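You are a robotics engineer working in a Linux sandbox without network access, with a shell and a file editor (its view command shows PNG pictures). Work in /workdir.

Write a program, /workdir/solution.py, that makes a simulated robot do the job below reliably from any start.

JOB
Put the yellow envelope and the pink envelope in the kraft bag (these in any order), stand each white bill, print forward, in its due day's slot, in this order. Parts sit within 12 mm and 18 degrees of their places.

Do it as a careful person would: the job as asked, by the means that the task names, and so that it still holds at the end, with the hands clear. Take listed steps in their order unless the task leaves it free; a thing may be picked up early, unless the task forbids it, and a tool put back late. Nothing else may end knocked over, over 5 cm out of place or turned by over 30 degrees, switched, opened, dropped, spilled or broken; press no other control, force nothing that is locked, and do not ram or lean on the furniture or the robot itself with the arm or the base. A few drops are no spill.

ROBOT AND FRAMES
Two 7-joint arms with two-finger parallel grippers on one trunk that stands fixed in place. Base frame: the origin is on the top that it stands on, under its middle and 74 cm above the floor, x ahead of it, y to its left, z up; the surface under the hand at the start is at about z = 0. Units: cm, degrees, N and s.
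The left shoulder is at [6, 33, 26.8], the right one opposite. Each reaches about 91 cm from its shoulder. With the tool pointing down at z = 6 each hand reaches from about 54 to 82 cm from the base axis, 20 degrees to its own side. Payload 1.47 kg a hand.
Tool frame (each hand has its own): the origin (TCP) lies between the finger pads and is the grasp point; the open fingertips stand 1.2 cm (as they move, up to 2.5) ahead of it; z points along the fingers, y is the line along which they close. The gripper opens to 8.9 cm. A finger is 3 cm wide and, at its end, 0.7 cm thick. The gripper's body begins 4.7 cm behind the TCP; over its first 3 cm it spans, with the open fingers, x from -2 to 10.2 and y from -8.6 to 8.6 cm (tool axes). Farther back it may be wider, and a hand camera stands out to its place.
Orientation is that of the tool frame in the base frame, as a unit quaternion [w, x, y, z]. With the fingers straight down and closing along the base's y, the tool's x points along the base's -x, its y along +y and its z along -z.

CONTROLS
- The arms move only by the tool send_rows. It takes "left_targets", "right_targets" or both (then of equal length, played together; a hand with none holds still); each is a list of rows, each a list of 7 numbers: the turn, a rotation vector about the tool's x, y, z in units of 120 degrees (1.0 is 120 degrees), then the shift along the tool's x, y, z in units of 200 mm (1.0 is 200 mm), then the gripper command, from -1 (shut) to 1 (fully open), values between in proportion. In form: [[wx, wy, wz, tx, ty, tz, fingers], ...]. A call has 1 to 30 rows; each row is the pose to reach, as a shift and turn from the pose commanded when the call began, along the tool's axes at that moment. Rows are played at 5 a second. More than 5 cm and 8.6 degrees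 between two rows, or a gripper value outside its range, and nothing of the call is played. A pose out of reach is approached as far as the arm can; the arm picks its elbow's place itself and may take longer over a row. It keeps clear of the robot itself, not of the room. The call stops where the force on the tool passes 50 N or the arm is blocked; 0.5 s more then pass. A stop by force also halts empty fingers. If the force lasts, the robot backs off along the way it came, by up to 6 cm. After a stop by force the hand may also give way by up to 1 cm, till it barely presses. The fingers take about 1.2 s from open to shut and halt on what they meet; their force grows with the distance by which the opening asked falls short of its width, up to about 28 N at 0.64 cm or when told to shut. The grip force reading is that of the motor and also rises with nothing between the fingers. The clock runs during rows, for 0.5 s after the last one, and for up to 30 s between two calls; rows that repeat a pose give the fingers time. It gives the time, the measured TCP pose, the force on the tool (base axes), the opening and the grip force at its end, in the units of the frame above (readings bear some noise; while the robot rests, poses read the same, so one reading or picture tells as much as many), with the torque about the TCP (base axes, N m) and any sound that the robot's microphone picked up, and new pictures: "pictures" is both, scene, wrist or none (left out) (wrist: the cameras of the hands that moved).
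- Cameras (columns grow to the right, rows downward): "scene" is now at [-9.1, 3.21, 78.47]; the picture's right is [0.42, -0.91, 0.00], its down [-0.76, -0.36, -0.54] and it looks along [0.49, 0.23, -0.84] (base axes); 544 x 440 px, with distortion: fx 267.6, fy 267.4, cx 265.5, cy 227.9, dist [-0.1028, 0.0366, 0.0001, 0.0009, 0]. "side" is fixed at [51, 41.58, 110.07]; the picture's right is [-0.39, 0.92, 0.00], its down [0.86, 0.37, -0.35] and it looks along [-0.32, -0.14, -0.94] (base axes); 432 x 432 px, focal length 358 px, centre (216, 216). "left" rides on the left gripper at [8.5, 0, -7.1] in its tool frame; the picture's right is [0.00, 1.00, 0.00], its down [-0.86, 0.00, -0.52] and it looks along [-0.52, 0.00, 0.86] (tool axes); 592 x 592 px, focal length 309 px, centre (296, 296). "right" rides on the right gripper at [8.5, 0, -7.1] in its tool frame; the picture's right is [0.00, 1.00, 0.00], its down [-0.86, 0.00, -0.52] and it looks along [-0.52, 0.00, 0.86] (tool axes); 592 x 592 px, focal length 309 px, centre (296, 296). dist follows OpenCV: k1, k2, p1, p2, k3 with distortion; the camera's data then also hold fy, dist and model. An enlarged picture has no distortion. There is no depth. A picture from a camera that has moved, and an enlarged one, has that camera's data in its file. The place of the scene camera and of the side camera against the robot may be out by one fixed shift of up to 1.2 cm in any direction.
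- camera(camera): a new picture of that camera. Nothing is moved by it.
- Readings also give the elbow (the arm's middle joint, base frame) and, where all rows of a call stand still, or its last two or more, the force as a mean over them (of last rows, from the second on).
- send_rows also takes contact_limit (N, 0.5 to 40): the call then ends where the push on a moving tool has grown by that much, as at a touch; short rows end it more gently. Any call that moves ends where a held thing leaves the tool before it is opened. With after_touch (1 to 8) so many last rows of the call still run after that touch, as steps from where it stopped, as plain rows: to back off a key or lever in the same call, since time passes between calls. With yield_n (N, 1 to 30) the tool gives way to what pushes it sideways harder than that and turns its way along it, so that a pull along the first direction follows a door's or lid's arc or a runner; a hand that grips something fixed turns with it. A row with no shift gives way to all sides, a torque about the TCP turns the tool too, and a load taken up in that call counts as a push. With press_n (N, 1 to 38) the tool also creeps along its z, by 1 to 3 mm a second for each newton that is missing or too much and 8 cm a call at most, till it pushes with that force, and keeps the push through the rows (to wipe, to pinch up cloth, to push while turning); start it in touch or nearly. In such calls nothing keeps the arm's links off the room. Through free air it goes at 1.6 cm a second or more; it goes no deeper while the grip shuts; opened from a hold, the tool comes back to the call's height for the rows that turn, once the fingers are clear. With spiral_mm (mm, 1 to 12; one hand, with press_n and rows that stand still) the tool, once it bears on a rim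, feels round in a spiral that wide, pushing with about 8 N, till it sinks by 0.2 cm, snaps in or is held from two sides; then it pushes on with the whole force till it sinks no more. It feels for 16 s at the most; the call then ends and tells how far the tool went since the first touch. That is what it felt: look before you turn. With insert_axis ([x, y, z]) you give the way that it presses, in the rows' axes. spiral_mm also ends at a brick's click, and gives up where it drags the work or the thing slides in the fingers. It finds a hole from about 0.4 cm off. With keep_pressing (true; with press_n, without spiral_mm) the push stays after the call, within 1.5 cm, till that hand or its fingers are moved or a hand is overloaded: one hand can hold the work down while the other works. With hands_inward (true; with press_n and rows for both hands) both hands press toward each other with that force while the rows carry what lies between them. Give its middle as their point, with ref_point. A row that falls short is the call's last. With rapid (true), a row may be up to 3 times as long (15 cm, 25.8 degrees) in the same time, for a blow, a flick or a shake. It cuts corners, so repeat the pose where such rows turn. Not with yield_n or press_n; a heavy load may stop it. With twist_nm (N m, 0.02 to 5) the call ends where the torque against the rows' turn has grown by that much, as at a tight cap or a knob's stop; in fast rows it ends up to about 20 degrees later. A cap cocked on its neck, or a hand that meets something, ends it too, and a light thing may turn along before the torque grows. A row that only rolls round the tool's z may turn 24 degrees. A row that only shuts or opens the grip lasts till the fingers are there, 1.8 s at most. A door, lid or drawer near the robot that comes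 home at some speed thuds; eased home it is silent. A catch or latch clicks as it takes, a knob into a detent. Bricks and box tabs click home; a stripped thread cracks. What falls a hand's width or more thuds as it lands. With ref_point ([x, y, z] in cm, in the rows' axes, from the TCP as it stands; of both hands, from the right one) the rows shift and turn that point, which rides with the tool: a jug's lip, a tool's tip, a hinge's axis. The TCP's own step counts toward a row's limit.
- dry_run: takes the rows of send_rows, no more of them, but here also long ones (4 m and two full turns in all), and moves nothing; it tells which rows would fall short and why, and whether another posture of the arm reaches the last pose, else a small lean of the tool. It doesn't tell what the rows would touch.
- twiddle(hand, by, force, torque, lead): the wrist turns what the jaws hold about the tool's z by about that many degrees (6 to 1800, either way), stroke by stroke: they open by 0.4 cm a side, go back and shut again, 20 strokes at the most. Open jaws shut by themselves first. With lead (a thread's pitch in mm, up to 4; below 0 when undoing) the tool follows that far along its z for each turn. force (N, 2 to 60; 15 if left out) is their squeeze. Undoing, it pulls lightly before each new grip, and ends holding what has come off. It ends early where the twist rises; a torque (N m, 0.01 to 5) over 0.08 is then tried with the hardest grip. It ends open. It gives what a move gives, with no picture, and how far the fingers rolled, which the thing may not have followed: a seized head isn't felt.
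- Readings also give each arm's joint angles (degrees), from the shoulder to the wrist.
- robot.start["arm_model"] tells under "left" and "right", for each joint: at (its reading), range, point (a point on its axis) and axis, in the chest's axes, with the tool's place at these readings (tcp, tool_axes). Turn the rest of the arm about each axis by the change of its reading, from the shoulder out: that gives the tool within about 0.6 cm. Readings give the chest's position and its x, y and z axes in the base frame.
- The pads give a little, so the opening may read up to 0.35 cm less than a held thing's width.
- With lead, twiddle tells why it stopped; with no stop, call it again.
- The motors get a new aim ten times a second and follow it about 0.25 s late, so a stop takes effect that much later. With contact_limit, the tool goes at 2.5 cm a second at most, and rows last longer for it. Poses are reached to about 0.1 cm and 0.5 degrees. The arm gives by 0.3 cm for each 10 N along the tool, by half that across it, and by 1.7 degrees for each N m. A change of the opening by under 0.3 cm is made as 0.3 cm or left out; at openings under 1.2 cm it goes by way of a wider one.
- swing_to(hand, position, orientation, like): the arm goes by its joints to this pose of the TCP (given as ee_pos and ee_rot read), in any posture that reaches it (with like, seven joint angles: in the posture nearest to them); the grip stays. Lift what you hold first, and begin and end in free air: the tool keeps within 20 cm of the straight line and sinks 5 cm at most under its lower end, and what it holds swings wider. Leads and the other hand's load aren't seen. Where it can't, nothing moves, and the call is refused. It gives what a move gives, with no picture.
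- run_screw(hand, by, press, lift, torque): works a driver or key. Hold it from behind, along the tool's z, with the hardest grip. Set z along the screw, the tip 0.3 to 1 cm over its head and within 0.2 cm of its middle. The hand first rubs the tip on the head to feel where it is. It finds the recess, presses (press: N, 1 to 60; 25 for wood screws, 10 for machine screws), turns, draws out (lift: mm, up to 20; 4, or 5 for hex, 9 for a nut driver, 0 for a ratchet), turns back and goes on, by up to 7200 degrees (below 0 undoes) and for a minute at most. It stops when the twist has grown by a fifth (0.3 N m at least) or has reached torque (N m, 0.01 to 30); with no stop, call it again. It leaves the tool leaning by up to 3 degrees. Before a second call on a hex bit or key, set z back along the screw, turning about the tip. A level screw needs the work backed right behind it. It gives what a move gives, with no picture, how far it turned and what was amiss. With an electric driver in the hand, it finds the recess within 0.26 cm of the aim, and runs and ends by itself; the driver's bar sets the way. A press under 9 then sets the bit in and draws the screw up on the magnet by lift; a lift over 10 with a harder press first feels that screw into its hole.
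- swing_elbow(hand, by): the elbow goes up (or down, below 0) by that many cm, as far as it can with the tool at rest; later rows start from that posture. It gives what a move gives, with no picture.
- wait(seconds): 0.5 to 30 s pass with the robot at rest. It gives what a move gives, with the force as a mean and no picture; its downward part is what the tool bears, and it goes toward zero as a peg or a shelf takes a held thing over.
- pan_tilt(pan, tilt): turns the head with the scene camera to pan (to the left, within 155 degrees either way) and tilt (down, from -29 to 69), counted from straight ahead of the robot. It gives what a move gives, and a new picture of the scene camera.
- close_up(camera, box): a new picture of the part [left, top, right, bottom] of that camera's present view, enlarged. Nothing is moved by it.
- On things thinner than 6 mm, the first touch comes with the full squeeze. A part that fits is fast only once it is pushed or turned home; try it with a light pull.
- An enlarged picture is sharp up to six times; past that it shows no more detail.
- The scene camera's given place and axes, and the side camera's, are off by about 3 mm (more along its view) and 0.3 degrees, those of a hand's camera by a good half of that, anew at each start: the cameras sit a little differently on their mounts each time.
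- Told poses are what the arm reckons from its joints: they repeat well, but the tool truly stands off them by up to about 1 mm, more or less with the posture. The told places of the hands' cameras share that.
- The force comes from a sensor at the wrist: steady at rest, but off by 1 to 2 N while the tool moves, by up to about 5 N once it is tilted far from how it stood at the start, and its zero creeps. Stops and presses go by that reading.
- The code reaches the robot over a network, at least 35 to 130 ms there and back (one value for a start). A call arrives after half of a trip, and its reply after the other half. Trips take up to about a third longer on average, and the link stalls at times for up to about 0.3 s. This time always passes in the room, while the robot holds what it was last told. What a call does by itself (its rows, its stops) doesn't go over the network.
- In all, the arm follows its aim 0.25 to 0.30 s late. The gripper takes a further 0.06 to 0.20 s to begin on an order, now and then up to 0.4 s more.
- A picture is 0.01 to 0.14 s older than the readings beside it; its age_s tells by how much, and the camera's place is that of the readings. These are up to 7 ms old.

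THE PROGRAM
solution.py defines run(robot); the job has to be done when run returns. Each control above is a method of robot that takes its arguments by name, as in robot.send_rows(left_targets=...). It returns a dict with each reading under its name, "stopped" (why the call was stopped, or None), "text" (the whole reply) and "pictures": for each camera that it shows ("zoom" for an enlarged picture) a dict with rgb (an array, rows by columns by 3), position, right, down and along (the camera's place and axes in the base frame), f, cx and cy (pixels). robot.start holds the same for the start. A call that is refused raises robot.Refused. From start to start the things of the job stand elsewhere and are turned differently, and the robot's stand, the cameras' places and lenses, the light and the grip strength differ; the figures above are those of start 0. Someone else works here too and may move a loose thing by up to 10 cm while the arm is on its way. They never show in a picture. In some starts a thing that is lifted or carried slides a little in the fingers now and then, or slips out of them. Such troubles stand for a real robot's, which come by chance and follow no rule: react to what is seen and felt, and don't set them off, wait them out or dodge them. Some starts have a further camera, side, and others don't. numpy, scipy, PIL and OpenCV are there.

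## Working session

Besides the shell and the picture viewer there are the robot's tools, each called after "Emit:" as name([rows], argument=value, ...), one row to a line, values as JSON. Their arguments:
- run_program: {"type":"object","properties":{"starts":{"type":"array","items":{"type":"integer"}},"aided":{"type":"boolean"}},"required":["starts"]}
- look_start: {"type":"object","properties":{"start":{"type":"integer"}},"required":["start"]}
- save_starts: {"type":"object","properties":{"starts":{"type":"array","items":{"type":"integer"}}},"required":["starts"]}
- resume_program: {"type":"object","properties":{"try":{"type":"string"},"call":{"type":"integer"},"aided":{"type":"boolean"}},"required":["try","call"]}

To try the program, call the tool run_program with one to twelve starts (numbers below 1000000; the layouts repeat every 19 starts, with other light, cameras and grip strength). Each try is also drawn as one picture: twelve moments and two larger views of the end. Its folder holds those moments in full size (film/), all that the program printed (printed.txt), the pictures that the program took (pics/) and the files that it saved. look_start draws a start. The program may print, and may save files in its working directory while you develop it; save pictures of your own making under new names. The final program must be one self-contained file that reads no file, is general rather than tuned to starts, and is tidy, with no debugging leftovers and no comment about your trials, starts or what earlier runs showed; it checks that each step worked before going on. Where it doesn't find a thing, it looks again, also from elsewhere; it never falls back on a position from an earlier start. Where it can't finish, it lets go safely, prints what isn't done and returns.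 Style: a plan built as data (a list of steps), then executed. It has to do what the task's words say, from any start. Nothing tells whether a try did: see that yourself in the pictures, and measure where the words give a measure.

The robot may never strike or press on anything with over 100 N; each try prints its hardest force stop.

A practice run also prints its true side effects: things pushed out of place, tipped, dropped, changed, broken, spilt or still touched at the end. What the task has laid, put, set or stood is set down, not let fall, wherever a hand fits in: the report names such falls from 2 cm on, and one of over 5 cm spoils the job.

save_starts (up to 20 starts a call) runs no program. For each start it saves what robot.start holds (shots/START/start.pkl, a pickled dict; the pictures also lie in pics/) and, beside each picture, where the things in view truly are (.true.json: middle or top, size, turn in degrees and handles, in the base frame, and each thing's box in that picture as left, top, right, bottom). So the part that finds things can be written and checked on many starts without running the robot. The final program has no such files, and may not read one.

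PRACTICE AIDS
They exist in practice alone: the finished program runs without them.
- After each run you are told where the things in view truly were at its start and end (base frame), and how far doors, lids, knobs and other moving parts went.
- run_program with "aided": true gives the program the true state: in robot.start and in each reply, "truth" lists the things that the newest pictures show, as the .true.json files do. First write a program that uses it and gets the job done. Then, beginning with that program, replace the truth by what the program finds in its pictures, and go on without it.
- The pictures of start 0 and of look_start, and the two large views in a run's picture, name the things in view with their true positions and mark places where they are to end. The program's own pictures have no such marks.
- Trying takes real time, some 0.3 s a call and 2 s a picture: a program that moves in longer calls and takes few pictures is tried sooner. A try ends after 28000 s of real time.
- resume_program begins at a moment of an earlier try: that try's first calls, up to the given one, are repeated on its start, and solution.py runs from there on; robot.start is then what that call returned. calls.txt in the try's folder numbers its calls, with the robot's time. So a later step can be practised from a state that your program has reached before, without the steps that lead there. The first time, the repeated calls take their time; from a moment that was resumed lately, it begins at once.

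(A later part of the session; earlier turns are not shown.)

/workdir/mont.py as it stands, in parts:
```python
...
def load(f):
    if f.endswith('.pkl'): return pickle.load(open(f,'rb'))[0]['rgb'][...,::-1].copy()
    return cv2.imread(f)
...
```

Emit:
run_program(starts=[20,21,22,23,26,27,28,29,31,32,33,34], aided=true)

```text
start 20: the program ran to its end; ended at 291 s after 213 calls; force stops 0; side effects: none; picture: runs/012_start20/film.png
truly, at the start (base frame, cm): yellow envelope middle [27.3, 43.9, 6.4], turned -108.0 degrees; kraft bag middle [42.8, -27.5, 6.4]; pink envelope middle [29.3, 42.9, 6.8], turned -108.0 degrees; rent bill middle [37.9, 40.7, 8.4], turned -108.0 degrees; phone bill middle [44.1, 38.5, 9.6], turned -108.0 degrees; water bill middle [33.5, 41.6, 7.6], turned -108.0 degrees; dentist bill middle [48.3, 37.3, 10.4], turned -108.0 degrees; power bill middle [42.0, 39.2, 9.2], turned -108.0 degrees; gym bill middle [46.0, 37.3, 10.0], turned -108.0 degrees; gas bill middle [31.6, 42.8, 7.2], turned -108.0 degrees; insurance bill middle [39.8, 39.4, 8.8], turned -108.0 degrees; cable bill middle [35.7, 41.0, 8.0], turned -108.0 degrees; letter holder middle [37.2, 40.6, 4.9], turned -108.0 degrees; bill organizer middle [35.8, 5.0, 5.0], turned -90.0 degrees
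truly, at the end (base frame, cm): yellow envelope middle [38.5, -27.8, 0.1], turned -90.0 degrees; kraft bag middle [40.8, -27.6, 6.4]; pink envelope middle [38.5, -27.7, 0.3], turned -90.0 degrees; rent bill middle [26.9, 5.0, 6.4], turned -90.0 degrees; phone bill middle [29.2, 5.0, 6.9], turned -90.0 degrees; water bill middle [31.7, 5.0, 7.4], turned -90.0 degrees; dentist bill middle [34.1, 5.0, 7.9], turned -90.0 degrees; power bill middle [36.5, 5.0, 8.4], turned -90.0 degrees; gym bill middle [38.8, 5.1, 8.9], turned -90.0 degrees; gas bill middle [41.3, 4.9, 9.4], turned -90.0 degrees; insurance bill middle [43.6, 5.0, 9.9], turned -90.0 degrees; cable bill middle [46.1, 5.0, 10.4], turned -90.0 degrees; bill organizer middle [35.8, 5.0, 5.0], turned -90.0 degrees; short upright middle [28.9, -50.2, 3.6], turned -90.0 degrees; top panel middle [42.7, -56.5, 6.6], turned -90.0 degrees
.9] w=0.17 g=23.1 q=[17.6, 10.4, 17.7, 116.8, 1.1, 59.2, 124.7] e=[15.19, 28.4, 54.7] stop=stopped in row 2 (left hand): the force on the tool changed by as much as was asked; the commanded pose now lies on the row's line, as far along as the tool got
  stood [43.6, 5.0, 9.9] 8
PICK cable bill [36.67 40.72 13.17] t=275.0 p=[36.63, 40.65, 13.18] F=[-0.3, 0.3, 0.4] w=0.8 g=0.0 q=[-2.7, -14.9, -8.3, 147.9, -8.0, 56.2, 66.5] e=[3.4, 33.6, 56.49] stop=None
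STOP stopped in row 2 (left hand): the force on the tool changed by as much as was asked; the commanded pose now lies on the row's line, as far along as the tool got
STAND cable bill 8 t=284.8 p=[46.47, 4.93, 15.69] F=[-0.2, 0.5, 0.9] w=0.17 g=23.1 q=[16.1, 13.5, 18.3, 111.9, -0.5, 61.0, 124.4] e=[16.79, 28.22, 54.11] stop=stopped in row 2 (left hand): the force on the tool changed by as much as was asked; the commanded pose now lies on the row's line, as far along as the tool got
  stood [46.1, 5.0, 10.4] 10





real 636.4664533138275

start 21: the program ran to its end; ended at 286 s after 213 calls; force stops 0; side effects: none; picture: runs/012_start21/film.png
truly, at the start (base frame, cm): yellow envelope middle [27.5, 43.3, 6.4], turned -88.0 degrees; kraft bag middle [37.8, -22.5, 6.4]; pink envelope middle [29.7, 43.1, 6.8], turned -88.0 degrees; rent bill middle [38.5, 44.0, 8.4], turned -88.0 degrees; phone bill middle [45.1, 44.0, 9.6], turned -88.0 degrees; water bill middle [34.1, 43.3, 7.6], turned -88.0 degrees; dentist bill middle [49.5, 44.3, 10.4], turned -88.0 degrees; power bill middle [42.9, 43.9, 9.2], turned -88.0 degrees; gym bill middle [47.3, 43.6, 10.0], turned -88.0 degrees; gas bill middle [31.9, 43.8, 7.2], turned -88.0 degrees; insurance bill middle [40.7, 43.3, 8.8], turned -88.0 degrees; cable bill middle [36.3, 43.5, 8.0], turned -88.0 degrees; bill organizer middle [30.8, 10.0, 5.0], turned -90.0 degrees; letter holder middle [37.8, 43.6, 4.9], turned -88.0 degrees
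truly, at the end (base frame, cm): yellow envelope middle [34.4, -22.6, 0.1], turned -90.0 degrees; kraft bag middle [36.2, -22.6, 6.4]; pink envelope middle [34.0, -22.6, 0.3], turned -90.0 degrees; rent bill middle [21.8, 10.0, 6.4], turned -90.0 degrees; phone bill middle [24.2, 10.0, 6.9], turned -90.0 degrees; water bill middle [26.6, 10.1, 7.4], turned -90.0 degrees; dentist bill middle [29.0, 10.0, 7.9], turned -90.0 degrees; power bill middle [31.4, 10.0, 8.4], turned -90.0 degrees; gym bill middle [33.8, 9.9, 8.9], turned -90.0 degrees; gas bill middle [36.2, 10.1, 9.4], turned -90.0 degrees; insurance bill middle [38.6, 10.0, 9.9], turned -90.0 degrees; cable bill middle [41.0, 10.0, 10.4], turned -90.0 degrees; bill organizer middle [30.8, 10.0, 5.0], turned -90.0 degrees; top panel middle [37.7, -51.5, 6.6], turned -90.0 degrees; short upright middle [23.9, -45.2, 3.6], turned -90.0 degrees; back panel middle [33.1, -51.5, 3.6], turned -90.0 degrees
 1.4] w=0.16 g=23.1 q=[9.7, -3.0, 23.0, 132.4, 5.9, 56.3, 119.3] e=[8.92, 30.41, 56.3] stop=stopped in row 2 (left hand): the force on the tool changed by as much as was asked; the commanded pose now lies on the row's line, as far along as the tool got
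  stood [38.6, 10.0, 9.9] 9
PICK cable bill [37.31 43.53 13.17] t=270.5 p=[37.31, 43.51, 13.2] F=[0.3, -0.3, 0.5] w=0.81 g=0.0 q=[-10.4, -11.4, -6.6, 144.4, -4.4, 56.7, 77.9] e=[5.18, 33.49, 56.6] stop=None
STOP stopped in row 2 (left hand): the force on the tool changed by as much as was asked; the commanded pose now lies on the row's line, as far along as the tool got
STAND cable bill 8 t=280.6 p=[41.5, 10.08, 15.73] F=[-0.1, -0.4, 0.7] w=0.16 g=24.2 q=[8.2, 0.4, 23.0, 127.7, 4.1, 57.8, 118.9] e=[10.69, 30.2, 56.1] stop=stopped in row 2 (left hand): the force on the tool changed by as much as was asked; the commanded pose now lies on the row's line, as far along as the tool got
  stood [41.0, 10.0, 10.4] 8





real 612.7135026454926

start 22: the program ran to its end; ended at 279 s after 213 calls; force stops 0; side effects: none; picture: runs/012_start22/film.png
truly, at the start (base frame, cm): yellow envelope middle [20.3, 36.8, 6.4], turned -92.0 degrees; kraft bag middle [42.8, -27.5, 6.4]; pink envelope middle [22.5, 36.4, 6.8], turned -92.0 degrees; rent bill middle [31.4, 36.8, 8.4], turned -92.0 degrees; phone bill middle [37.9, 36.5, 9.6], turned -92.0 degrees; water bill middle [26.9, 36.4, 7.6], turned -92.0 degrees; dentist bill middle [42.3, 36.5, 10.4], turned -92.0 degrees; power bill middle [35.7, 36.5, 9.2], turned -92.0 degrees; gym bill middle [40.1, 35.9, 10.0], turned -92.0 degrees; gas bill middle [24.8, 37.0, 7.2], turned -92.0 degrees; insurance bill middle [33.5, 36.1, 8.8], turned -92.0 degrees; cable bill middle [29.1, 36.5, 8.0], turned -92.0 degrees; letter holder middle [30.7, 36.5, 4.9], turned -92.0 degrees; bill organizer middle [35.8, 5.0, 5.0], turned -90.0 degrees
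truly, at the end (base frame, cm): yellow envelope middle [40.6, -26.2, 0.1], turned -88.0 degrees; kraft bag middle [40.9, -27.8, 6.4]; pink envelope middle [38.8, -27.8, 0.3], turned -90.0 degrees; rent bill middle [26.9, 5.1, 6.4], turned -90.0 degrees; phone bill middle [29.2, 5.0, 6.9], turned -90.0 degrees; water bill middle [31.6, 5.0, 7.4], turned -90.0 degrees; dentist bill middle [34.0, 5.0, 7.9], turned -90.0 degrees; power bill middle [36.4, 5.1, 8.4], turned -90.0 degrees; gym bill middle [38.8, 4.9, 8.9], turned -90.0 degrees; gas bill middle [41.2, 5.0, 9.4], turned -90.0 degrees; insurance bill middle [43.6, 4.9, 9.9], turned -90.0 degrees; cable bill middle [46.0, 4.9, 10.4], turned -90.0 degrees; bill organizer middle [35.8, 5.0, 5.0], turned -90.0 degrees; short upright middle [28.9, -50.2, 3.6], turned -90.0 degrees; top panel middle [42.7, -56.5, 6.6], turned -90.0 degrees
] w=0.15 g=23.9 q=[12.1, 10.5, 23.8, 117.1, -0.3, 59.0, 125.7] e=[15.43, 28.79, 54.71] stop=stopped in row 2 (left hand): the force on the tool changed by as much as was asked; the commanded pose now lies on the row's line, as far along as the tool got
  stood [43.6, 4.9, 9.9] 9
PICK cable bill [30.21 36.47 13.17] t=263.8 p=[30.13, 36.4, 13.21] F=[0.1, -0.3, 0.0] w=0.8 g=0.0 q=[-5.4, -29.9, -1.3, 159.7, -2.7, 60.3, 83.2] e=[-4.0, 32.19, 54.8] stop=None
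STOP stopped in row 2 (left hand): the force on the tool changed by as much as was asked; the commanded pose now lies on the row's line, as far along as the tool got
STAND cable bill 8 t=274.0 p=[46.54, 4.88, 15.69] F=[0.3, -0.2, 0.2] w=0.15 g=24.1 q=[12.0, 14.1, 22.7, 111.6, -1.6, 61.2, 125.1] e=[17.21, 28.59, 53.98] stop=stopped in row 2 (left hand): the force on the tool changed by as much as was asked; the commanded pose now lies on the row's line, as far along as the tool got
  stood [46.0, 4.9, 10.4] 7





real 660.1741194725037

start 23: the program ran to its end; ended at 302 s after 213 calls; force stops 0; side effects: none; picture: runs/012_start23/film.png
truly, at the start (base frame, cm): yellow envelope middle [18.8, 34.6, 6.4], turned -82.0 degrees; kraft bag middle [42.8, -27.5, 6.4]; pink envelope middle [21.0, 34.6, 6.8], turned -82.0 degrees; rent bill middle [29.7, 36.4, 8.4], turned -82.0 degrees; phone bill middle [36.2, 37.1, 9.6], turned -82.0 degrees; water bill middle [25.4, 35.3, 7.6], turned -82.0 degrees; dentist bill middle [40.6, 37.9, 10.4], turned -82.0 degrees; power bill middle [34.1, 36.8, 9.2], turned -82.0 degrees; gym bill middle [38.5, 36.9, 10.0], turned -82.0 degrees; gas bill middle [23.1, 35.6, 7.2], turned -82.0 degrees; insurance bill middle [31.9, 36.0, 8.8], turned -82.0 degrees; cable bill middle [27.5, 35.7, 8.0], turned -82.0 degrees; bill organizer middle [35.8, 5.0, 5.0], turned -90.0 degrees; letter holder middle [29.1, 36.0, 4.9], turned -82.0 degrees
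truly, at the end (base frame, cm): yellow envelope middle [38.8, -27.8, 0.1], turned -86.0 degrees; kraft bag middle [40.0, -27.7, 6.4]; pink envelope middle [37.8, -27.5, 0.3], turned -90.0 degrees; rent bill middle [26.9, 5.0, 6.4], turned -90.0 degrees; phone bill middle [29.3, 4.9, 6.9], turned -90.0 degrees; water bill middle [31.7, 4.9, 7.4], turned -90.0 degrees; dentist bill middle [34.0, 5.0, 7.9], turned -90.0 degrees; power bill middle [36.4, 5.0, 8.4], turned -90.0 degrees; gym bill middle [38.8, 5.0, 8.9], turned -90.0 degrees; gas bill middle [41.3, 4.9, 9.4], turned -90.0 degrees; insurance bill middle [43.6, 5.0, 9.9], turned -90.0 degrees; cable bill middle [46.0, 4.9, 10.4], turned -90.0 degrees; bill organizer middle [35.8, 5.0, 5.0], turned -90.0 degrees; short upright middle [28.9, -50.2, 3.6], turned -90.0 degrees; top panel middle [42.7, -56.5, 6.6], turned -90.0 degrees
.4] w=0.16 g=23.4 q=[11.0, 10.6, 24.9, 117.3, -0.6, 58.8, 126.2] e=[15.49, 28.9, 54.7] stop=stopped in row 2 (left hand): the force on the tool changed by as much as was asked; the commanded pose now lies on the row's line, as far along as the tool got
  stood [43.6, 5.0, 9.9] 9
PICK cable bill [28.6  35.93 13.17] t=285.5 p=[28.6, 35.94, 13.15] F=[0.1, 0.1, -0.2] w=0.8 g=0.0 q=[-7.1, -33.9, -0.2, 162.5, -0.4, 61.5, 90.9] e=[-5.92, 31.51, 54.0] stop=None
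STOP stopped in row 2 (left hand): the force on the tool changed by as much as was asked; the commanded pose now lies on the row's line, as far along as the tool got
STAND cable bill 8 t=296.4 p=[46.52, 5.01, 15.71] F=[-0.3, 0.1, 0.1] w=0.16 g=23.7 q=[10.8, 13.9, 23.8, 112.0, -1.7, 61.0, 125.3] e=[17.11, 28.7, 54.09] stop=stopped in row 2 (left hand): the force on the tool changed by as much as was asked; the commanded pose now lies on the row's line, as far along as the tool got
  stood [46.0, 4.9, 10.4] 9





real 853.4113957881927

start 26: the program ran to its end; ended at 281 s after 213 calls; force stops 0; side effects: none; picture: runs/012_start26/film.png
truly, at the start (base frame, cm): yellow envelope middle [36.9, 34.9, 6.4], turned -86.0 degrees; kraft bag middle [42.8, -27.5, 6.4]; pink envelope middle [39.1, 34.8, 6.8], turned -86.0 degrees; rent bill middle [47.8, 36.0, 8.4], turned -86.0 degrees; phone bill middle [54.4, 36.3, 9.6], turned -86.0 degrees; water bill middle [43.5, 35.2, 7.6], turned -86.0 degrees; dentist bill middle [58.8, 36.8, 10.4], turned -86.0 degrees; power bill middle [52.2, 36.1, 9.2], turned -86.0 degrees; gym bill middle [56.7, 35.9, 10.0], turned -86.0 degrees; gas bill middle [41.2, 35.6, 7.2], turned -86.0 degrees; insurance bill middle [50.1, 35.5, 8.8], turned -86.0 degrees; cable bill middle [45.7, 35.4, 8.0], turned -86.0 degrees; letter holder middle [47.2, 35.6, 4.9], turned -86.0 degrees; bill organizer middle [35.8, 5.0, 5.0], turned -90.0 degrees
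truly, at the end (base frame, cm): yellow envelope middle [39.3, -27.6, 0.1], turned -90.0 degrees; kraft bag middle [41.2, -27.6, 6.4]; pink envelope middle [38.9, -27.5, 0.3], turned -90.0 degrees; rent bill middle [26.9, 5.0, 6.4], turned -90.0 degrees; phone bill middle [29.3, 5.0, 6.9], turned -90.0 degrees; water bill middle [31.6, 5.0, 7.4], turned -90.0 degrees; dentist bill middle [34.1, 5.0, 7.9], turned -90.0 degrees; power bill middle [36.4, 5.0, 8.4], turned -90.0 degrees; gym bill middle [38.8, 5.0, 8.9], turned -90.0 degrees; gas bill middle [41.3, 5.0, 9.4], turned -90.0 degrees; insurance bill middle [43.6, 5.0, 9.9], turned -90.0 degrees; cable bill middle [46.0, 5.0, 10.4], turned -90.0 degrees; bill organizer middle [35.8, 5.0, 5.0], turned -90.0 degrees; short upright middle [28.9, -50.2, 3.6], turned -90.0 degrees; top panel middle [42.7, -56.5, 6.6], turned -90.0 degrees
.4, 0.7] w=0.15 g=18.4 q=[20.2, 10.0, 15.1, 117.3, 1.7, 58.6, 124.3] e=[14.99, 28.2, 54.8] stop=stopped in row 2 (left hand): the force on the tool changed by as much as was asked; the commanded pose now lies on the row's line, as far along as the tool got
  stood [43.6, 5.0, 9.9] 8
PICK cable bill [46.61 35.56 13.17] t=265.8 p=[46.64, 35.6, 13.13] F=[-0.4, 0.0, -0.2] w=0.8 g=0.0 q=[0.3, 2.8, -3.9, 129.0, -0.1, 57.8, 90.6] e=[12.71, 33.28, 55.81] stop=None
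STOP stopped in row 2 (left hand): the force on the tool changed by as much as was asked; the commanded pose now lies on the row's line, as far along as the tool got
STAND cable bill 8 t=275.9 p=[46.54, 5.08, 15.63] F=[-0.6, 0.3, 0.5] w=0.15 g=18.0 q=[20.3, 13.3, 13.7, 112.0, 0.5, 60.9, 123.3] e=[16.59, 27.78, 54.1] stop=stopped in row 2 (left hand): the force on the tool changed by as much as was asked; the commanded pose now lies on the row's line, as far along as the tool got
  stood [46.0, 5.0, 10.4] 8





real 595.48566198349

start 27: the program ran to its end; ended at 281 s after 211 calls; force stops 0; side effects: none; picture: runs/012_start27/film.png
truly, at the start (base frame, cm): yellow envelope middle [17.5, 33.0, 6.4], turned -82.0 degrees; kraft bag middle [32.8, -32.5, 6.4]; pink envelope middle [19.7, 33.1, 6.8], turned -82.0 degrees; rent bill middle [28.3, 35.0, 8.4], turned -82.0 degrees; phone bill middle [34.9, 35.8, 9.6], turned -82.0 degrees; water bill middle [24.1, 33.8, 7.6], turned -82.0 degrees; dentist bill middle [39.2, 36.6, 10.4], turned -82.0 degrees; power bill middle [32.7, 35.4, 9.2], turned -82.0 degrees; gym bill middle [37.2, 35.6, 10.0], turned -82.0 degrees; gas bill middle [21.8, 34.1, 7.2], turned -82.0 degrees; insurance bill middle [30.6, 34.6, 8.8], turned -82.0 degrees; cable bill middle [26.2, 34.3, 8.0], turned -82.0 degrees; bill organizer middle [25.8, 0.0, 5.0], turned -90.0 degrees
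truly, at the end (base frame, cm): yellow envelope middle [28.5, -32.5, 0.1], turned -90.0 degrees; kraft bag middle [30.7, -32.6, 6.4]; pink envelope middle [28.5, -32.7, 0.3], turned -90.0 degrees; rent bill middle [16.8, 0.0, 6.4], turned -90.0 degrees; phone bill middle [19.2, 0.0, 6.9], turned -90.0 degrees; water bill middle [21.6, 0.1, 7.4], turned -90.0 degrees; dentist bill middle [24.0, 0.0, 7.9], turned -90.0 degrees; power bill middle [26.4, 0.0, 8.4], turned -90.0 degrees; gym bill middle [28.8, 0.1, 8.9], turned -90.0 degrees; gas bill middle [31.2, -0.1, 9.4], turned -90.0 degrees; insurance bill middle [33.7, 0.1, 9.9], turned -90.0 degrees; cable bill middle [36.1, 0.0, 10.4], turned -90.0 degrees; bill organizer middle [25.8, 0.0, 5.0], turned -90.0 degrees
0.5, 0.5] w=0.16 g=23.6 q=[1.2, 3.2, 46.6, 126.8, 3.4, 55.8, 136.1] e=[11.2, 29.1, 55.9] stop=stopped in row 2 (left hand): the force on the tool changed by as much as was asked; the commanded pose now lies on the row's line, as far along as the tool got
  stood [33.6, 0.1, 9.9] 9
PICK cable bill [27.2  34.43 13.17] t=265.1 p=[27.2, 34.39, 13.22] F=[0.7, 0.5, -0.1] w=0.8 g=0.0 q=[-11.7, -38.9, 7.7, 165.1, 5.7, 63.5, 89.1] e=[-7.88, 29.39, 52.9] stop=None
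STOP stopped in row 2 (left hand): the force on the tool changed by as much as was asked; the commanded pose now lies on the row's line, as far along as the tool got
STAND cable bill 8 t=275.1 p=[36.51, -0.08, 15.68] F=[0.7, 0.4, 0.3] w=0.16 g=24.0 q=[1.8, 6.6, 44.3, 122.8, 0.5, 57.5, 136.1] e=[13.01, 29.07, 55.49] stop=stopped in row 2 (left hand): the force on the tool changed by as much as was asked; the commanded pose now lies on the row's line, as far along as the tool got
  stood [36.1, 0.0, 10.4] 10





real 584.8475708961487

start 28: the program ran to its end; ended at 283 s after 211 calls; force stops 0; side effects: none; picture: runs/012_start28/film.png
truly, at the start (base frame, cm): yellow envelope middle [20.7, 33.7, 6.4], turned -83.0 degrees; kraft bag middle [37.8, -32.5, 6.4]; pink envelope middle [22.9, 33.7, 6.8], turned -83.0 degrees; rent bill middle [31.6, 35.4, 8.4], turned -83.0 degrees; phone bill middle [38.1, 36.0, 9.6], turned -83.0 degrees; water bill middle [27.3, 34.3, 7.6], turned -83.0 degrees; dentist bill middle [42.5, 36.6, 10.4], turned -83.0 degrees; power bill middle [36.0, 35.7, 9.2], turned -83.0 degrees; gym bill middle [40.4, 35.7, 10.0], turned -83.0 degrees; gas bill middle [25.0, 34.6, 7.2], turned -83.0 degrees; insurance bill middle [33.8, 34.9, 8.8], turned -83.0 degrees; cable bill middle [29.4, 34.7, 8.0], turned -83.0 degrees; letter holder middle [30.9, 35.0, 4.9], turned -83.0 degrees; bill organizer middle [30.8, 0.0, 5.0], turned -90.0 degrees
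truly, at the end (base frame, cm): yellow envelope middle [33.8, -32.5, 0.1], turned -90.0 degrees; kraft bag middle [36.0, -32.5, 6.4]; pink envelope middle [33.8, -32.5, 0.3], turned -90.0 degrees; rent bill middle [21.9, 0.0, 6.4], turned -90.0 degrees; phone bill middle [24.2, 0.0, 6.9], turned -90.0 degrees; water bill middle [26.6, 0.0, 7.4], turned -90.0 degrees; dentist bill middle [29.0, 0.1, 7.9], turned -90.0 degrees; power bill middle [31.4, 0.1, 8.4], turned -90.0 degrees; gym bill middle [33.8, 0.1, 8.9], turned -90.0 degrees; gas bill middle [36.2, 0.1, 9.4], turned -90.0 degrees; insurance bill middle [38.6, 0.0, 9.9], turned -90.0 degrees; cable bill middle [41.1, 0.0, 10.4], turned -90.0 degrees; bill organizer middle [30.8, 0.0, 5.0], turned -90.0 degrees
2] w=0.15 g=17.9 q=[12.3, 9.9, 31.8, 119.0, -0.3, 57.6, 133.9] e=[14.58, 28.3, 54.9] stop=stopped in row 2 (left hand): the force on the tool changed by as much as was asked; the commanded pose now lies on the row's line, as far along as the tool got
  stood [38.6, 0.0, 9.9] 9
PICK cable bill [30.4  34.81 13.17] t=267.2 p=[30.41, 34.8, 13.13] F=[0.0, -0.1, 0.3] w=0.81 g=0.0 q=[-6.6, -29.4, 2.0, 159.5, 1.6, 60.1, 91.1] e=[-3.69, 31.71, 54.89] stop=None
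STOP stopped in row 2 (left hand): the force on the tool changed by as much as was asked; the commanded pose now lies on the row's line, as far along as the tool got
STAND cable bill 8 t=277.4 p=[41.43, -0.07, 15.6] F=[-0.5, 0.3, 1.4] w=0.15 g=18.1 q=[12.9, 12.7, 29.9, 114.7, -1.9, 59.4, 133.7] e=[15.99, 27.99, 54.39] stop=stopped in row 2 (left hand): the force on the tool changed by as much as was asked; the commanded pose now lies on the row's line, as far along as the tool got
  stood [41.1, 0.0, 10.4] 10





real 585.6642737388611

start 29: the program ran to its end; ended at 289 s after 211 calls; force stops 0; side effects: none; picture: runs/012_start29/film.png
truly, at the start (base frame, cm): yellow envelope middle [21.2, 32.4, 6.4], turned -104.0 degrees; kraft bag middle [42.8, -37.5, 6.4]; pink envelope middle [23.2, 31.6, 6.8], turned -104.0 degrees; rent bill middle [31.9, 30.0, 8.4], turned -104.0 degrees; phone bill middle [38.3, 28.2, 9.6], turned -104.0 degrees; water bill middle [27.5, 30.6, 7.6], turned -104.0 degrees; dentist bill middle [42.6, 27.3, 10.4], turned -104.0 degrees; power bill middle [36.1, 28.7, 9.2], turned -104.0 degrees; gym bill middle [40.3, 27.2, 10.0], turned -104.0 degrees; gas bill middle [25.5, 31.7, 7.2], turned -104.0 degrees; insurance bill middle [33.9, 28.8, 8.8], turned -104.0 degrees; cable bill middle [29.7, 30.2, 8.0], turned -104.0 degrees; bill organizer middle [35.8, -5.0, 5.0], turned -90.0 degrees; letter holder middle [31.2, 29.9, 4.9], turned -104.0 degrees
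truly, at the end (base frame, cm): yellow envelope middle [38.9, -37.5, 0.1], turned -90.0 degrees; kraft bag middle [39.4, -37.5, 6.4]; pink envelope middle [37.7, -37.3, 0.3], turned -90.0 degrees; rent bill middle [26.8, -5.0, 6.4], turned -90.0 degrees; phone bill middle [29.2, -5.0, 6.9], turned -90.0 degrees; water bill middle [31.7, -5.0, 7.4], turned -90.0 degrees; dentist bill middle [34.0, -5.0, 7.9], turned -90.0 degrees; power bill middle [36.5, -4.9, 8.4], turned -90.0 degrees; gym bill middle [38.9, -5.0, 8.9], turned -90.0 degrees; gas bill middle [41.3, -5.1, 9.4], turned -90.0 degrees; insurance bill middle [43.6, -5.1, 9.9], turned -90.0 degrees; cable bill middle [46.0, -5.0, 10.4], turned -90.0 degrees; bill organizer middle [35.8, -5.0, 5.0], turned -90.0 degrees
, 1.1] w=0.16 g=23.9 q=[19.3, 23.4, 27.5, 101.3, -6.3, 62.7, 138.6] e=[20.2, 25.4, 51.81] stop=stopped in row 2 (left hand): the force on the tool changed by as much as was asked; the commanded pose now lies on the row's line, as far along as the tool got
  stood [43.6, -5.1, 9.9] 8
PICK cable bill [30.58 29.88 13.17] t=272.3 p=[30.6, 29.83, 13.2] F=[0.1, -0.1, 0.1] w=0.79 g=0.1 q=[1.6, -29.5, 6.7, 159.4, 2.4, 59.6, 82.0] e=[-3.89, 32.68, 54.9] stop=None
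STOP stopped in row 2 (left hand): the force on the tool changed by as much as was asked; the commanded pose now lies on the row's line, as far along as the tool got
STAND cable bill 8 t=282.8 p=[46.49, -5.08, 15.62] F=[0.3, 0.2, 0.9] w=0.16 g=23.6 q=[19.7, 26.3, 26.2, 96.1, -7.2, 65.4, 137.1] e=[21.42, 25.0, 51.0] stop=stopped in row 2 (left hand): the force on the tool changed by as much as was asked; the commanded pose now lies on the row's line, as far along as the tool got
  stood [46.0, -5.0, 10.4] 9





real 657.7549798488617

start 31: the program ran to its end; ended at 276 s after 213 calls; force stops 0; side effects: none; picture: runs/012_start31/film.png
truly, at the start (base frame, cm): yellow envelope middle [16.2, 48.7, 6.4], turned -92.0 degrees; kraft bag middle [42.8, -17.5, 6.4]; pink envelope middle [18.4, 48.3, 6.8], turned -92.0 degrees; rent bill middle [27.2, 48.7, 8.4], turned -92.0 degrees; phone bill middle [33.8, 48.3, 9.6], turned -92.0 degrees; water bill middle [22.8, 48.3, 7.6], turned -92.0 degrees; dentist bill middle [38.2, 48.4, 10.4], turned -92.0 degrees; power bill middle [31.6, 48.4, 9.2], turned -92.0 degrees; gym bill middle [36.0, 47.7, 10.0], turned -92.0 degrees; gas bill middle [20.6, 48.9, 7.2], turned -92.0 degrees; insurance bill middle [29.4, 47.9, 8.8], turned -92.0 degrees; cable bill middle [25.0, 48.3, 8.0], turned -92.0 degrees; letter holder middle [26.5, 48.4, 4.9], turned -92.0 degrees; bill organizer middle [35.8, 15.0, 5.0], turned -90.0 degrees
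truly, at the end (base frame, cm): yellow envelope middle [39.1, -17.6, 0.1], turned -90.0 degrees; kraft bag middle [41.2, -17.5, 6.4]; pink envelope middle [39.0, -17.5, 0.3], turned -90.0 degrees; rent bill middle [26.8, 15.0, 6.4], turned -90.0 degrees; phone bill middle [29.2, 15.0, 6.9], turned -90.0 degrees; water bill middle [31.6, 14.9, 7.4], turned -90.0 degrees; dentist bill middle [34.0, 15.0, 7.9], turned -90.0 degrees; power bill middle [36.4, 15.0, 8.4], turned -90.0 degrees; gym bill middle [38.8, 15.1, 8.9], turned -90.0 degrees; gas bill middle [41.3, 15.0, 9.4], turned -90.0 degrees; insurance bill middle [43.6, 15.0, 9.9], turned -90.0 degrees; cable bill middle [46.0, 15.1, 10.4], turned -90.0 degrees; short upright middle [28.9, -40.2, 3.6], turned -90.0 degrees; top panel middle [42.7, -46.5, 6.6], turned -90.0 degrees; bill organizer middle [35.8, 15.0, 5.0], turned -90.0 degrees; back panel middle [38.1, -46.5, 3.6], turned -90.0 degrees
the tool changed by as much as was asked; the commanded pose now lies on the row's line, as far along as the tool got
  stood [43.5, 15.0, 9.9] 7
PICK cable bill [26.01 48.37 13.17] t=261.0 p=[26.0, 48.32, 13.12] F=[0.3, 0.2, 0.1] w=0.79 g=0.0 q=[-16.2, -30.8, -17.0, 159.6, -16.2, 59.8, 66.7] e=[-4.69, 31.51, 54.51] stop=None
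EVENT slip cable bill 266.5 [0.  0.  5.2 0.1] [-0.1  0.   5.9  0. ] [47.5, 17.9, 24.0] 7 -90.0 w 0.16 at [48.21, 17.98, 29.82] None
STOP stopped in row 2 (left hand): the force on the tool changed by as much as was asked; the commanded pose now lies on the row's line, as far along as the tool got
STAND cable bill 8 t=270.9 p=[46.53, 15.04, 16.28] F=[0.1, 0.2, 0.8] w=0.16 g=21.0 q=[2.9, 4.5, 20.2, 122.1, 1.3, 60.2, 112.4] e=[13.09, 30.78, 55.6] stop=stopped in row 2 (left hand): the force on the tool changed by as much as was asked; the commanded pose now lies on the row's line, as far along as the tool got
  stood [46.0, 15.1, 10.4] 9





real 578.3916144371033

start 32: the program ran to its end; ended at 287 s after 211 calls; force stops 0; side effects: none; picture: runs/012_start32/film.png
truly, at the start (base frame, cm): yellow envelope middle [32.7, 31.7, 6.4], turned -98.0 degrees; kraft bag middle [37.8, -37.5, 6.4]; pink envelope middle [34.9, 31.2, 6.8], turned -98.0 degrees; rent bill middle [43.7, 30.5, 8.4], turned -98.0 degrees; phone bill middle [50.2, 29.4, 9.6], turned -98.0 degrees; water bill middle [39.2, 30.6, 7.6], turned -98.0 degrees; dentist bill middle [54.6, 29.0, 10.4], turned -98.0 degrees; power bill middle [48.0, 29.7, 9.2], turned -98.0 degrees; gym bill middle [52.3, 28.6, 10.0], turned -98.0 degrees; gas bill middle [37.1, 31.5, 7.2], turned -98.0 degrees; insurance bill middle [45.8, 29.6, 8.8], turned -98.0 degrees; cable bill middle [41.4, 30.4, 8.0], turned -98.0 degrees; bill organizer middle [30.8, -5.0, 5.0], turned -90.0 degrees; letter holder middle [43.0, 30.3, 4.9], turned -98.0 degrees
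truly, at the end (base frame, cm): yellow envelope middle [33.5, -37.3, 0.1], turned -90.0 degrees; kraft bag middle [35.4, -37.7, 6.4]; pink envelope middle [33.2, -37.8, 0.3], turned -90.0 degrees; rent bill middle [21.8, -5.1, 6.4], turned -90.0 degrees; phone bill middle [24.2, -5.0, 6.9], turned -90.0 degrees; water bill middle [26.6, -4.9, 7.4], turned -90.0 degrees; dentist bill middle [29.0, -4.9, 7.9], turned -90.0 degrees; power bill middle [31.5, -5.0, 8.4], turned -90.0 degrees; gym bill middle [33.8, -5.0, 8.9], turned -90.0 degrees; gas bill middle [36.2, -5.0, 9.4], turned -90.0 degrees; insurance bill middle [38.6, -5.0, 9.9], turned -90.0 degrees; cable bill middle [41.0, -5.0, 10.4], turned -90.0 degrees; bill organizer middle [30.8, -5.0, 5.0], turned -90.0 degrees
 w=0.16 g=24.0 q=[30.1, 15.6, 18.3, 110.5, 0.3, 59.5, 138.0] e=[16.11, 25.19, 53.69] stop=stopped in row 2 (left hand): the force on the tool changed by as much as was asked; the commanded pose now lies on the row's line, as far along as the tool got
  stood [38.6, -5.0, 9.9] 9
PICK cable bill [42.5  30.27 13.17] t=271.1 p=[42.49, 30.24, 13.23] F=[-0.1, -0.2, -0.4] w=0.8 g=0.1 q=[7.2, -4.4, -2.6, 137.1, -0.8, 57.3, 87.1] e=[9.0, 32.91, 56.37] stop=None
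STOP stopped in row 2 (left hand): the force on the tool changed by as much as was asked; the commanded pose now lies on the row's line, as far along as the tool got
STAND cable bill 8 t=281.5 p=[41.51, -5.12, 15.69] F=[0.1, 0.3, 0.5] w=0.16 g=24.0 q=[28.6, 18.1, 18.3, 106.0, -0.7, 61.5, 136.7] e=[17.4, 24.88, 53.11] stop=stopped in row 2 (left hand): the force on the tool changed by as much as was asked; the commanded pose now lies on the row's line, as far along as the tool got
  stood [41.0, -5.0, 10.4] 8





real 628.6539583206177

start 33: the program ran to its end; ended at 293 s after 213 calls; force stops 0; side effects: none; picture: runs/012_start33/film.png
truly, at the start (base frame, cm): yellow envelope middle [36.9, 39.1, 6.4], turned -83.0 degrees; kraft bag middle [42.8, -27.5, 6.4]; pink envelope middle [39.2, 39.1, 6.8], turned -83.0 degrees; rent bill middle [47.8, 40.8, 8.4], turned -83.0 degrees; phone bill middle [54.4, 41.5, 9.6], turned -83.0 degrees; water bill middle [43.5, 39.7, 7.6], turned -83.0 degrees; dentist bill middle [58.7, 42.2, 10.4], turned -83.0 degrees; power bill middle [52.2, 41.2, 9.2], turned -83.0 degrees; gym bill middle [56.6, 41.2, 10.0], turned -83.0 degrees; gas bill middle [41.3, 40.0, 7.2], turned -83.0 degrees; insurance bill middle [50.1, 40.4, 8.8], turned -83.0 degrees; cable bill middle [45.7, 40.1, 8.0], turned -83.0 degrees; bill organizer middle [35.8, 5.0, 5.0], turned -90.0 degrees; letter holder middle [47.2, 40.4, 4.9], turned -83.0 degrees
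truly, at the end (base frame, cm): yellow envelope middle [38.8, -27.5, 0.1], turned -90.0 degrees; kraft bag middle [41.0, -27.5, 6.4]; pink envelope middle [38.8, -27.4, 0.3], turned -90.0 degrees; rent bill middle [26.8, 5.0, 6.4], turned -90.0 degrees; phone bill middle [29.2, 5.0, 6.9], turned -90.0 degrees; water bill middle [31.6, 5.0, 7.4], turned -90.0 degrees; dentist bill middle [34.0, 4.9, 7.9], turned -90.0 degrees; power bill middle [36.4, 5.0, 8.4], turned -90.0 degrees; gym bill middle [38.8, 5.0, 8.9], turned -90.0 degrees; gas bill middle [41.3, 5.0, 9.4], turned -90.0 degrees; insurance bill middle [43.6, 5.1, 9.9], turned -90.0 degrees; cable bill middle [46.0, 5.0, 10.4], turned -90.0 degrees; bill organizer middle [35.8, 5.0, 5.0], turned -90.0 degrees; short upright middle [28.9, -50.2, 3.6], turned -90.0 degrees; top panel middle [42.7, -56.5, 6.6], turned -90.0 degrees
, 0.5] w=0.14 g=17.9 q=[21.1, 10.0, 14.2, 117.1, 1.6, 59.0, 124.1] e=[15.01, 28.2, 54.8] stop=stopped in row 2 (left hand): the force on the tool changed by as much as was asked; the commanded pose now lies on the row's line, as far along as the tool got
  stood [43.6, 5.1, 9.9] 9
PICK cable bill [46.7  40.31 13.17] t=276.6 p=[46.66, 40.27, 13.15] F=[0.0, -0.2, 0.1] w=0.79 g=0.0 q=[-2.0, 4.1, -7.8, 127.4, -0.3, 58.5, 87.4] e=[13.22, 34.0, 55.7] stop=None
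STOP stopped in row 2 (left hand): the force on the tool changed by as much as was asked; the commanded pose now lies on the row's line, as far along as the tool got
STAND cable bill 8 t=287.0 p=[46.54, 4.99, 15.66] F=[-0.1, 0.1, 0.4] w=0.14 g=18.4 q=[20.7, 13.4, 13.3, 111.9, 0.9, 61.0, 123.3] e=[16.6, 27.72, 54.11] stop=stopped in row 2 (left hand): the force on the tool changed by as much as was asked; the commanded pose now lies on the row's line, as far along as the tool got
  stood [46.0, 5.0, 10.4] 8





real 602.6160702705383

start 34: the program ran to its end; ended at 292 s after 213 calls; force stops 0; side effects: none; picture: runs/012_start34/film.png
truly, at the start (base frame, cm): yellow envelope middle [15.1, 59.6, 6.4], turned -94.0 degrees; kraft bag middle [42.8, -7.5, 6.4]; pink envelope middle [17.3, 59.2, 6.8], turned -94.0 degrees; rent bill middle [26.1, 59.2, 8.4], turned -94.0 degrees; phone bill middle [32.7, 58.6, 9.6], turned -94.0 degrees; water bill middle [21.7, 58.9, 7.6], turned -94.0 degrees; dentist bill middle [37.1, 58.4, 10.4], turned -94.0 degrees; power bill middle [30.5, 58.7, 9.2], turned -94.0 degrees; gym bill middle [34.8, 57.9, 10.0], turned -94.0 degrees; gas bill middle [19.5, 59.7, 7.2], turned -94.0 degrees; insurance bill middle [28.2, 58.3, 8.8], turned -94.0 degrees; cable bill middle [23.9, 58.9, 8.0], turned -94.0 degrees; bill organizer middle [35.8, 25.0, 5.0], turned -90.0 degrees
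truly, at the end (base frame, cm): yellow envelope middle [39.1, -7.7, 0.1], turned -90.0 degrees; kraft bag middle [41.1, -7.6, 6.4]; pink envelope middle [38.9, -7.6, 0.3], turned -90.0 degrees; rent bill middle [26.8, 25.0, 6.4], turned -90.0 degrees; phone bill middle [29.3, 25.0, 6.9], turned -90.0 degrees; water bill middle [31.6, 25.0, 7.4], turned -90.0 degrees; dentist bill middle [34.1, 25.0, 7.9], turned -90.0 degrees; power bill middle [36.4, 25.1, 8.4], turned -90.0 degrees; gym bill middle [38.8, 25.0, 8.9], turned -90.0 degrees; gas bill middle [41.3, 24.9, 9.4], turned -90.0 degrees; insurance bill middle [43.6, 24.9, 9.9], turned -90.0 degrees; cable bill middle [46.1, 25.0, 10.4], turned -90.0 degrees; top panel middle [42.7, -36.5, 6.6], turned -90.0 degrees; short upright middle [28.9, -30.2, 3.6], turned -90.0 degrees; back panel middle [38.1, -36.5, 3.6], turned -90.0 degrees; short upright middle [33.5, -36.5, 3.6], turned -90.0 degrees
] w=0.17 g=24.3 q=[-4.0, -4.8, 15.0, 134.1, 3.3, 57.1, 98.8] e=[8.7, 31.81, 56.39] stop=stopped in row 2 (left hand): the force on the tool changed by as much as was asked; the commanded pose now lies on the row's line, as far along as the tool got
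  stood [43.6, 24.9, 9.9] 9
PICK cable bill [24.91 58.84 13.17] t=276.1 p=[24.92, 58.77, 13.22] F=[0.1, 0.1, 0.3] w=0.82 g=0.0 q=[-25.9, -17.7, -22.9, 149.6, -18.1, 54.5, 50.4] e=[1.31, 33.02, 56.19] stop=None
STOP stopped in row 2 (left hand): the force on the tool changed by as much as was asked; the commanded pose now lies on the row's line, as far along as the tool got
STAND cable bill 8 t=286.7 p=[46.53, 24.92, 15.67] F=[0.1, 0.1, 0.9] w=0.17 g=24.1 q=[-4.5, -0.4, 15.1, 128.5, 1.7, 58.8, 99.7] e=[10.9, 31.99, 56.1] stop=stopped in row 2 (left hand): the force on the tool changed by as much as was asked; the commanded pose now lies on the row's line, as far along as the tool got
  stood [46.1, 25.0, 10.4] 10





real 605.2334706783295
```

```bash
cd /workdir; for d in runs/012_*; do echo $d; grep -E "EVENT slip|LOST|TEXT" $d/printed.txt | cut -c1-170; grep "EVENT move" $d/printed.txt | grep -E "kraft|holder|organizer" | cut -c1-150; done
```

```text
runs/012_start20
EVENT move kraft bag 52.9 [42.8, -27.5, 6.4] -> [42.0, -27.5, 6.4] None None None hands [32.02, 34.93, 34.07] [42.7, -27.43, 3.54]
EVENT move kraft bag 100.5 [41.9, -27.6, 6.4] -> [40.8, -27.6, 6.4] None None None hands [32.01, 34.97, 34.05] [41.8, -27.64, 3.49]
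runs/012_start21
EVENT move kraft bag 51.3 [37.8, -22.5, 6.4] -> [37.0, -22.5, 6.4] None None None hands [32.01, 39.95, 34.1] [37.65, -22.45, 3.43]
EVENT move kraft bag 96.9 [37.0, -22.5, 6.4] -> [36.3, -22.6, 6.4] None None None hands [31.99, 39.99, 33.96] [36.84, -22.46, 3.5]
runs/012_start22
EVENT slip yellow envelope 22.2 [-0.1  0.1  5.3  0. ] [-0.1 -0.   5.7  0. ] [31.2, 7.9, 24.0] 7 -90.0 w 0.15 at [31.9, 7.97, 29.67] None
EVENT slip gym bill 206.9 [0.  0.  5.2 0. ] [ 0.1 -0.   5.8  0. ] [42.7, 35.9, 24.1] 10 -92.0 w 0.15 at [43.72, 35.82, 29.78] None
EVENT move kraft bag 51.5 [42.8, -27.5, 6.4] -> [41.3, -27.8, 6.4] None None None hands [32.03, 34.96, 34.01] [42.58, -27.44, 3.45]
EVENT move kraft bag 52.5 [41.3, -27.8, 6.4] -> [41.9, -27.8, 6.4] None None None hands [32.03, 34.97, 34.01] [42.49, -27.51, 7.0]
EVENT move kraft bag 97.6 [41.9, -27.8, 6.4] -> [41.0, -27.8, 6.4] None None None hands [32.01, 34.97, 34.0] [41.69, -27.76, 3.47]
runs/012_start23
EVENT slip yellow envelope 53.3 [-0.   0.   5.3 -0. ] [-0.1 -0.   5.8 -0. ] [38.3, -27.5, 4.9] 22 -90.0 w 0.16 at [40.49, -27.45, 10.24] None
TEXT 58.1 stopped in row 2 (right hand): the held thing left the tool; the commanded pose is now the measured one
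EVENT slip pink envelope 95.9 [0.  0.  5.2 0. ] [-0.   0.   5.8  0.2] [32.2, 5.0, 24.0] 10 -90.0 w 0.16 at [33.18, 5.08, 29.74] None
EVENT slip phone bill 143.6 [0.  0.  5.2 0. ] [0.  0.  5.7 0.1] [38.9, 37.5, 24.2] 10 -82.0 w 0.16 at [39.84, 37.58, 29.78] None
EVENT slip phone bill 150.7 [0.1 0.  5.6 0.1] [ 0.  -0.   6.3  0. ] [29.0, 4.9, 6.9] 7 -90.0 w 0.16 at [29.82, 4.88, 13.15] stopped in row 2 (left hand): the force on the
EVENT move kraft bag 56.9 [42.5, -27.6, 6.4] -> [41.1, -27.5, 6.4] None None None hands [32.06, 35.04, 33.83] [42.85, -27.37, 3.96]
EVENT move kraft bag 105.5 [40.8, -27.6, 6.4] -> [40.1, -27.7, 6.4] None None None hands [31.93, 34.98, 34.08] [40.68, -27.59, 3.51]
runs/012_start26
EVENT move kraft bag 50.2 [42.8, -27.5, 6.4] -> [42.0, -27.5, 6.4] None None None hands [31.97, 34.89, 34.19] [42.65, -27.58, 3.44]
EVENT move kraft bag 95.9 [42.0, -27.5, 6.4] -> [41.2, -27.6, 6.4] None None None hands [31.96, 34.94, 34.06] [41.86, -27.4, 3.48]
runs/012_start27
EVENT slip yellow envelope 44.7 [-0.1  0.   5.2  0.1] [-0.1  0.   5.7  0. ] [32.8, -24.6, 34.3] 0 -90.0 w 0.16 at [32.79, -24.46, 40.04] None
EVENT slip phone bill 129.3 [0.  0.  5.2 0. ] [0.  0.  5.7 0.1] [37.4, 36.1, 24.1] 10 -82.0 w 0.16 at [38.36, 36.25, 29.74] None
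EVENT move kraft bag 51.6 [32.8, -32.5, 6.4] -> [31.9, -32.5, 6.4] None None None hands [32.21, 29.92, 33.93] [32.67, -32.56, 3.5]
EVENT move kraft bag 96.2 [31.9, -32.6, 6.4] -> [30.8, -32.6, 6.4] None None None hands [32.17, 29.92, 34.14] [31.72, -32.56, 3.51]
runs/012_start28
EVENT slip pink envelope 68.2 [0.  0.  5.3 0. ] [ 0.1 -0.   5.8  0.1] [26.0, 3.0, 24.0] 7 -90.0 w 0.15 at [26.71, 2.94, 29.77] None
EVENT slip gas bill 238.1 [0.1 0.  5.2 0. ] [ 0.2 -0.   4.8 -0. ] [36.0, 0.1, 9.4] 7 -90.0 w 0.15 at [36.61, -0.06, 14.17] stopped in row 2 (left hand): the force on the 
EVENT move kraft bag 52.2 [37.8, -32.5, 6.4] -> [37.0, -32.5, 6.4] None None None hands [31.98, 30.04, 34.01] [37.64, -32.56, 3.51]
EVENT move kraft bag 96.1 [37.0, -32.5, 6.4] -> [36.1, -32.5, 6.4] None None None hands [31.88, 30.0, 34.0] [36.8, -32.46, 3.48]
runs/012_start29
EVENT slip yellow envelope 45.4 [-0.   0.   5.3  0.1] [-0.  -0.1  5.8  0. ] [42.7, -29.6, 34.2] 0 -90.0 w 0.16 at [42.76, -29.57, 40.02] None
EVENT slip gym bill 215.7 [-0.   0.   5.3  0.1] [-0.  0.  6.  0.] [40.5, -1.9, 23.9] 7 -90.0 w 0.16 at [41.21, -1.87, 29.85] None
EVENT move kraft bag 53.0 [42.8, -37.5, 6.4] -> [41.0, -37.5, 6.4] None None None hands [32.12, 30.01, 33.96] [42.56, -37.52, 3.48]
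EVENT move kraft bag 100.2 [40.9, -37.4, 6.4] -> [39.5, -37.5, 6.4] None None None hands [32.0, 30.02, 34.04] [40.78, -37.39, 3.46]
runs/012_start31
EVENT slip cable bill 266.5 [0.  0.  5.2 0.1] [-0.1  0.   5.9  0. ] [47.5, 17.9, 24.0] 7 -90.0 w 0.16 at [48.21, 17.98, 29.82] None
EVENT move kraft bag 50.3 [42.8, -17.5, 6.4] -> [42.0, -17.5, 6.4] None None None hands [31.95, 45.05, 34.04] [42.65, -17.49, 3.47]
EVENT move kraft bag 95.4 [42.0, -17.5, 6.4] -> [41.3, -17.5, 6.4] None None None hands [31.98, 44.95, 34.03] [41.89, -17.48, 3.52]
runs/012_start32
EVENT slip yellow envelope 45.0 [ 0.  -0.   5.2  0.1] [ 0.  -0.1  5.9 -0. ] [37.7, -29.5, 34.1] 0 -90.0 w 0.16 at [37.78, -29.51, 40.01] None
EVENT slip yellow envelope 49.3 [-0.  -0.1  5.9 -0. ] [-0.  -0.   6.3 -0. ] [33.2, -37.5, 4.9] 22 -90.0 w 0.16 at [35.57, -37.46, 10.71] None
EVENT slip pink envelope 66.0 [0.  0.  5.2 0. ] [0.  0.  5.9 0.2] [37.9, 30.7, 23.9] 10 -98.0 w 0.16 at [38.87, 30.52, 29.75] None
EVENT slip pink envelope 90.6 [-0.   0.   5.2  0.1] [-0.  -0.1  5.7  0. ] [36.4, -29.8, 34.3] 0 -90.0 w 0.16 at [36.49, -29.8, 40.04] None
EVENT slip dentist bill 175.0 [0.  0.  5.2 0. ] [0. 0. 6. 0.] [30.9, -2.1, 23.8] 7 -90.0 w 0.16 at [31.62, -2.11, 29.76] None
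EVENT move kraft bag 52.1 [37.5, -37.5, 6.4] -> [36.7, -37.7, 6.4] None None None hands [32.08, 29.96, 34.02] [37.66, -37.42, 3.53]
EVENT move kraft bag 98.1 [36.6, -37.7, 6.4] -> [35.4, -37.7, 6.4] None None None hands [32.17, 29.93, 33.94] [36.51, -37.72, 3.47]
runs/012_start33
EVENT slip water bill 155.2 [0.  0.  5.2 0. ] [-0.1  0.   5.9  0.1] [46.3, 40.2, 23.9] 10 -83.0 w 0.14 at [47.29, 40.42, 29.76] None
EVENT move kraft bag 52.0 [42.8, -27.5, 6.4] -> [41.9, -27.5, 6.4] None None None hands [32.01, 34.97, 34.03] [42.71, -27.41, 3.52]
EVENT move kraft bag 98.8 [41.9, -27.5, 6.4] -> [41.0, -27.5, 6.4] None None None hands [32.09, 34.92, 34.03] [41.68, -27.52, 3.5]
runs/012_start34
EVENT move kraft bag 56.2 [42.8, -7.5, 6.4] -> [42.0, -7.5, 6.4] None None None hands [31.96, 54.99, 34.04] [42.74, -7.48, 3.47]
EVENT move kraft bag 104.5 [42.0, -7.5, 6.4] -> [41.1, -7.6, 6.4] None None None hands [32.14, 55.0, 33.95] [41.85, -7.53, 3.48]
```

```bash
cd /workdir && python3 - <<'EOF'
import json,glob
d=json.load(open(glob.glob('shots/0/pics/*scene.true.json')[0]))
print(d.keys())
for k,v in d.items():
    if k!='things': print(k,v)
for t in d['things']:
    if t['name'] in('kraft bag','bill organizer','yellow envelope','letter holder'): print(t)
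d=json.load(open(glob.glob('shots/0/pics/*side.true.json')[0]))
for t in d['things']:
    if t['name'] in('yellow envelope','letter holder','rent bill'): print(t)
EOF
ls runs/012_start29 | head -5; ls runs/012_start29/film
```

```text
dict_keys(['time_s', 'things'])
time_s 0.0
{'name': 'yellow envelope', 'centre': [10.2, 57.8, 6.4], 'size': [24.1, 0.2, 10.5], 'yaw': -115.0, 'tilt': 10, 'foot_top_z': [1.2, 11.6]}
{'name': 'kraft bag', 'centre': [37.8, -12.5, 6.4], 'corners': [[30.3, 1.5, 12.0], [30.3, -26.5, 0.0], [45.3, -26.5, 2.7], [45.3, 1.5, 0.0]], 'top_z': 16.0, 'box': [320, 204, 442, 306]}
{'name': 'bill organizer', 'centre': [30.8, 20.0, 5.0], 'size': [31.5, 23.4, 10.1], 'yaw': -90.0, 'tilt': 0, 'foot_top_z': [0.0, 10.1], 'box': [210, 187, 330, 296]}
{'name': 'letter holder', 'centre': [19.6, 53.5, 4.9], 'size': [14.0, 25.7, 9.8], 'yaw': -115.0, 'tilt': 0, 'foot_top_z': [0.0, 9.8]}
{'name': 'yellow envelope', 'centre': [10.2, 57.8, 6.4], 'size': [24.1, 0.2, 10.5], 'yaw': -115.0, 'tilt': 10, 'foot_top_z': [1.2, 11.6], 'box': [291, 205, 356, 267]}
{'name': 'rent bill', 'centre': [20.4, 53.5, 8.4], 'size': [24.1, 0.2, 10.5], 'yaw': -115.0, 'tilt': 10, 'foot_top_z': [3.2, 13.6], 'box': [268, 228, 333, 292]}
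{'name': 'letter holder', 'centre': [19.6, 53.5, 4.9], 'size': [14.0, 25.7, 9.8], 'yaw': -115.0, 'tilt': 0, 'foot_top_z': [0.0, 9.8], 'box': [248, 225, 337, 310]}
001_scene0.pkl
002_left0.pkl
003_right0.pkl
004_org0.pkl
005_hold0.pkl
00_0s.png
01_11s.png
02_35s.png
03_53s.png
04_77s.png
05_94s.png
06_121s.png
07_144s.png
08_181s.png
09_216s.png
10_272s.png
11_289s.png
```

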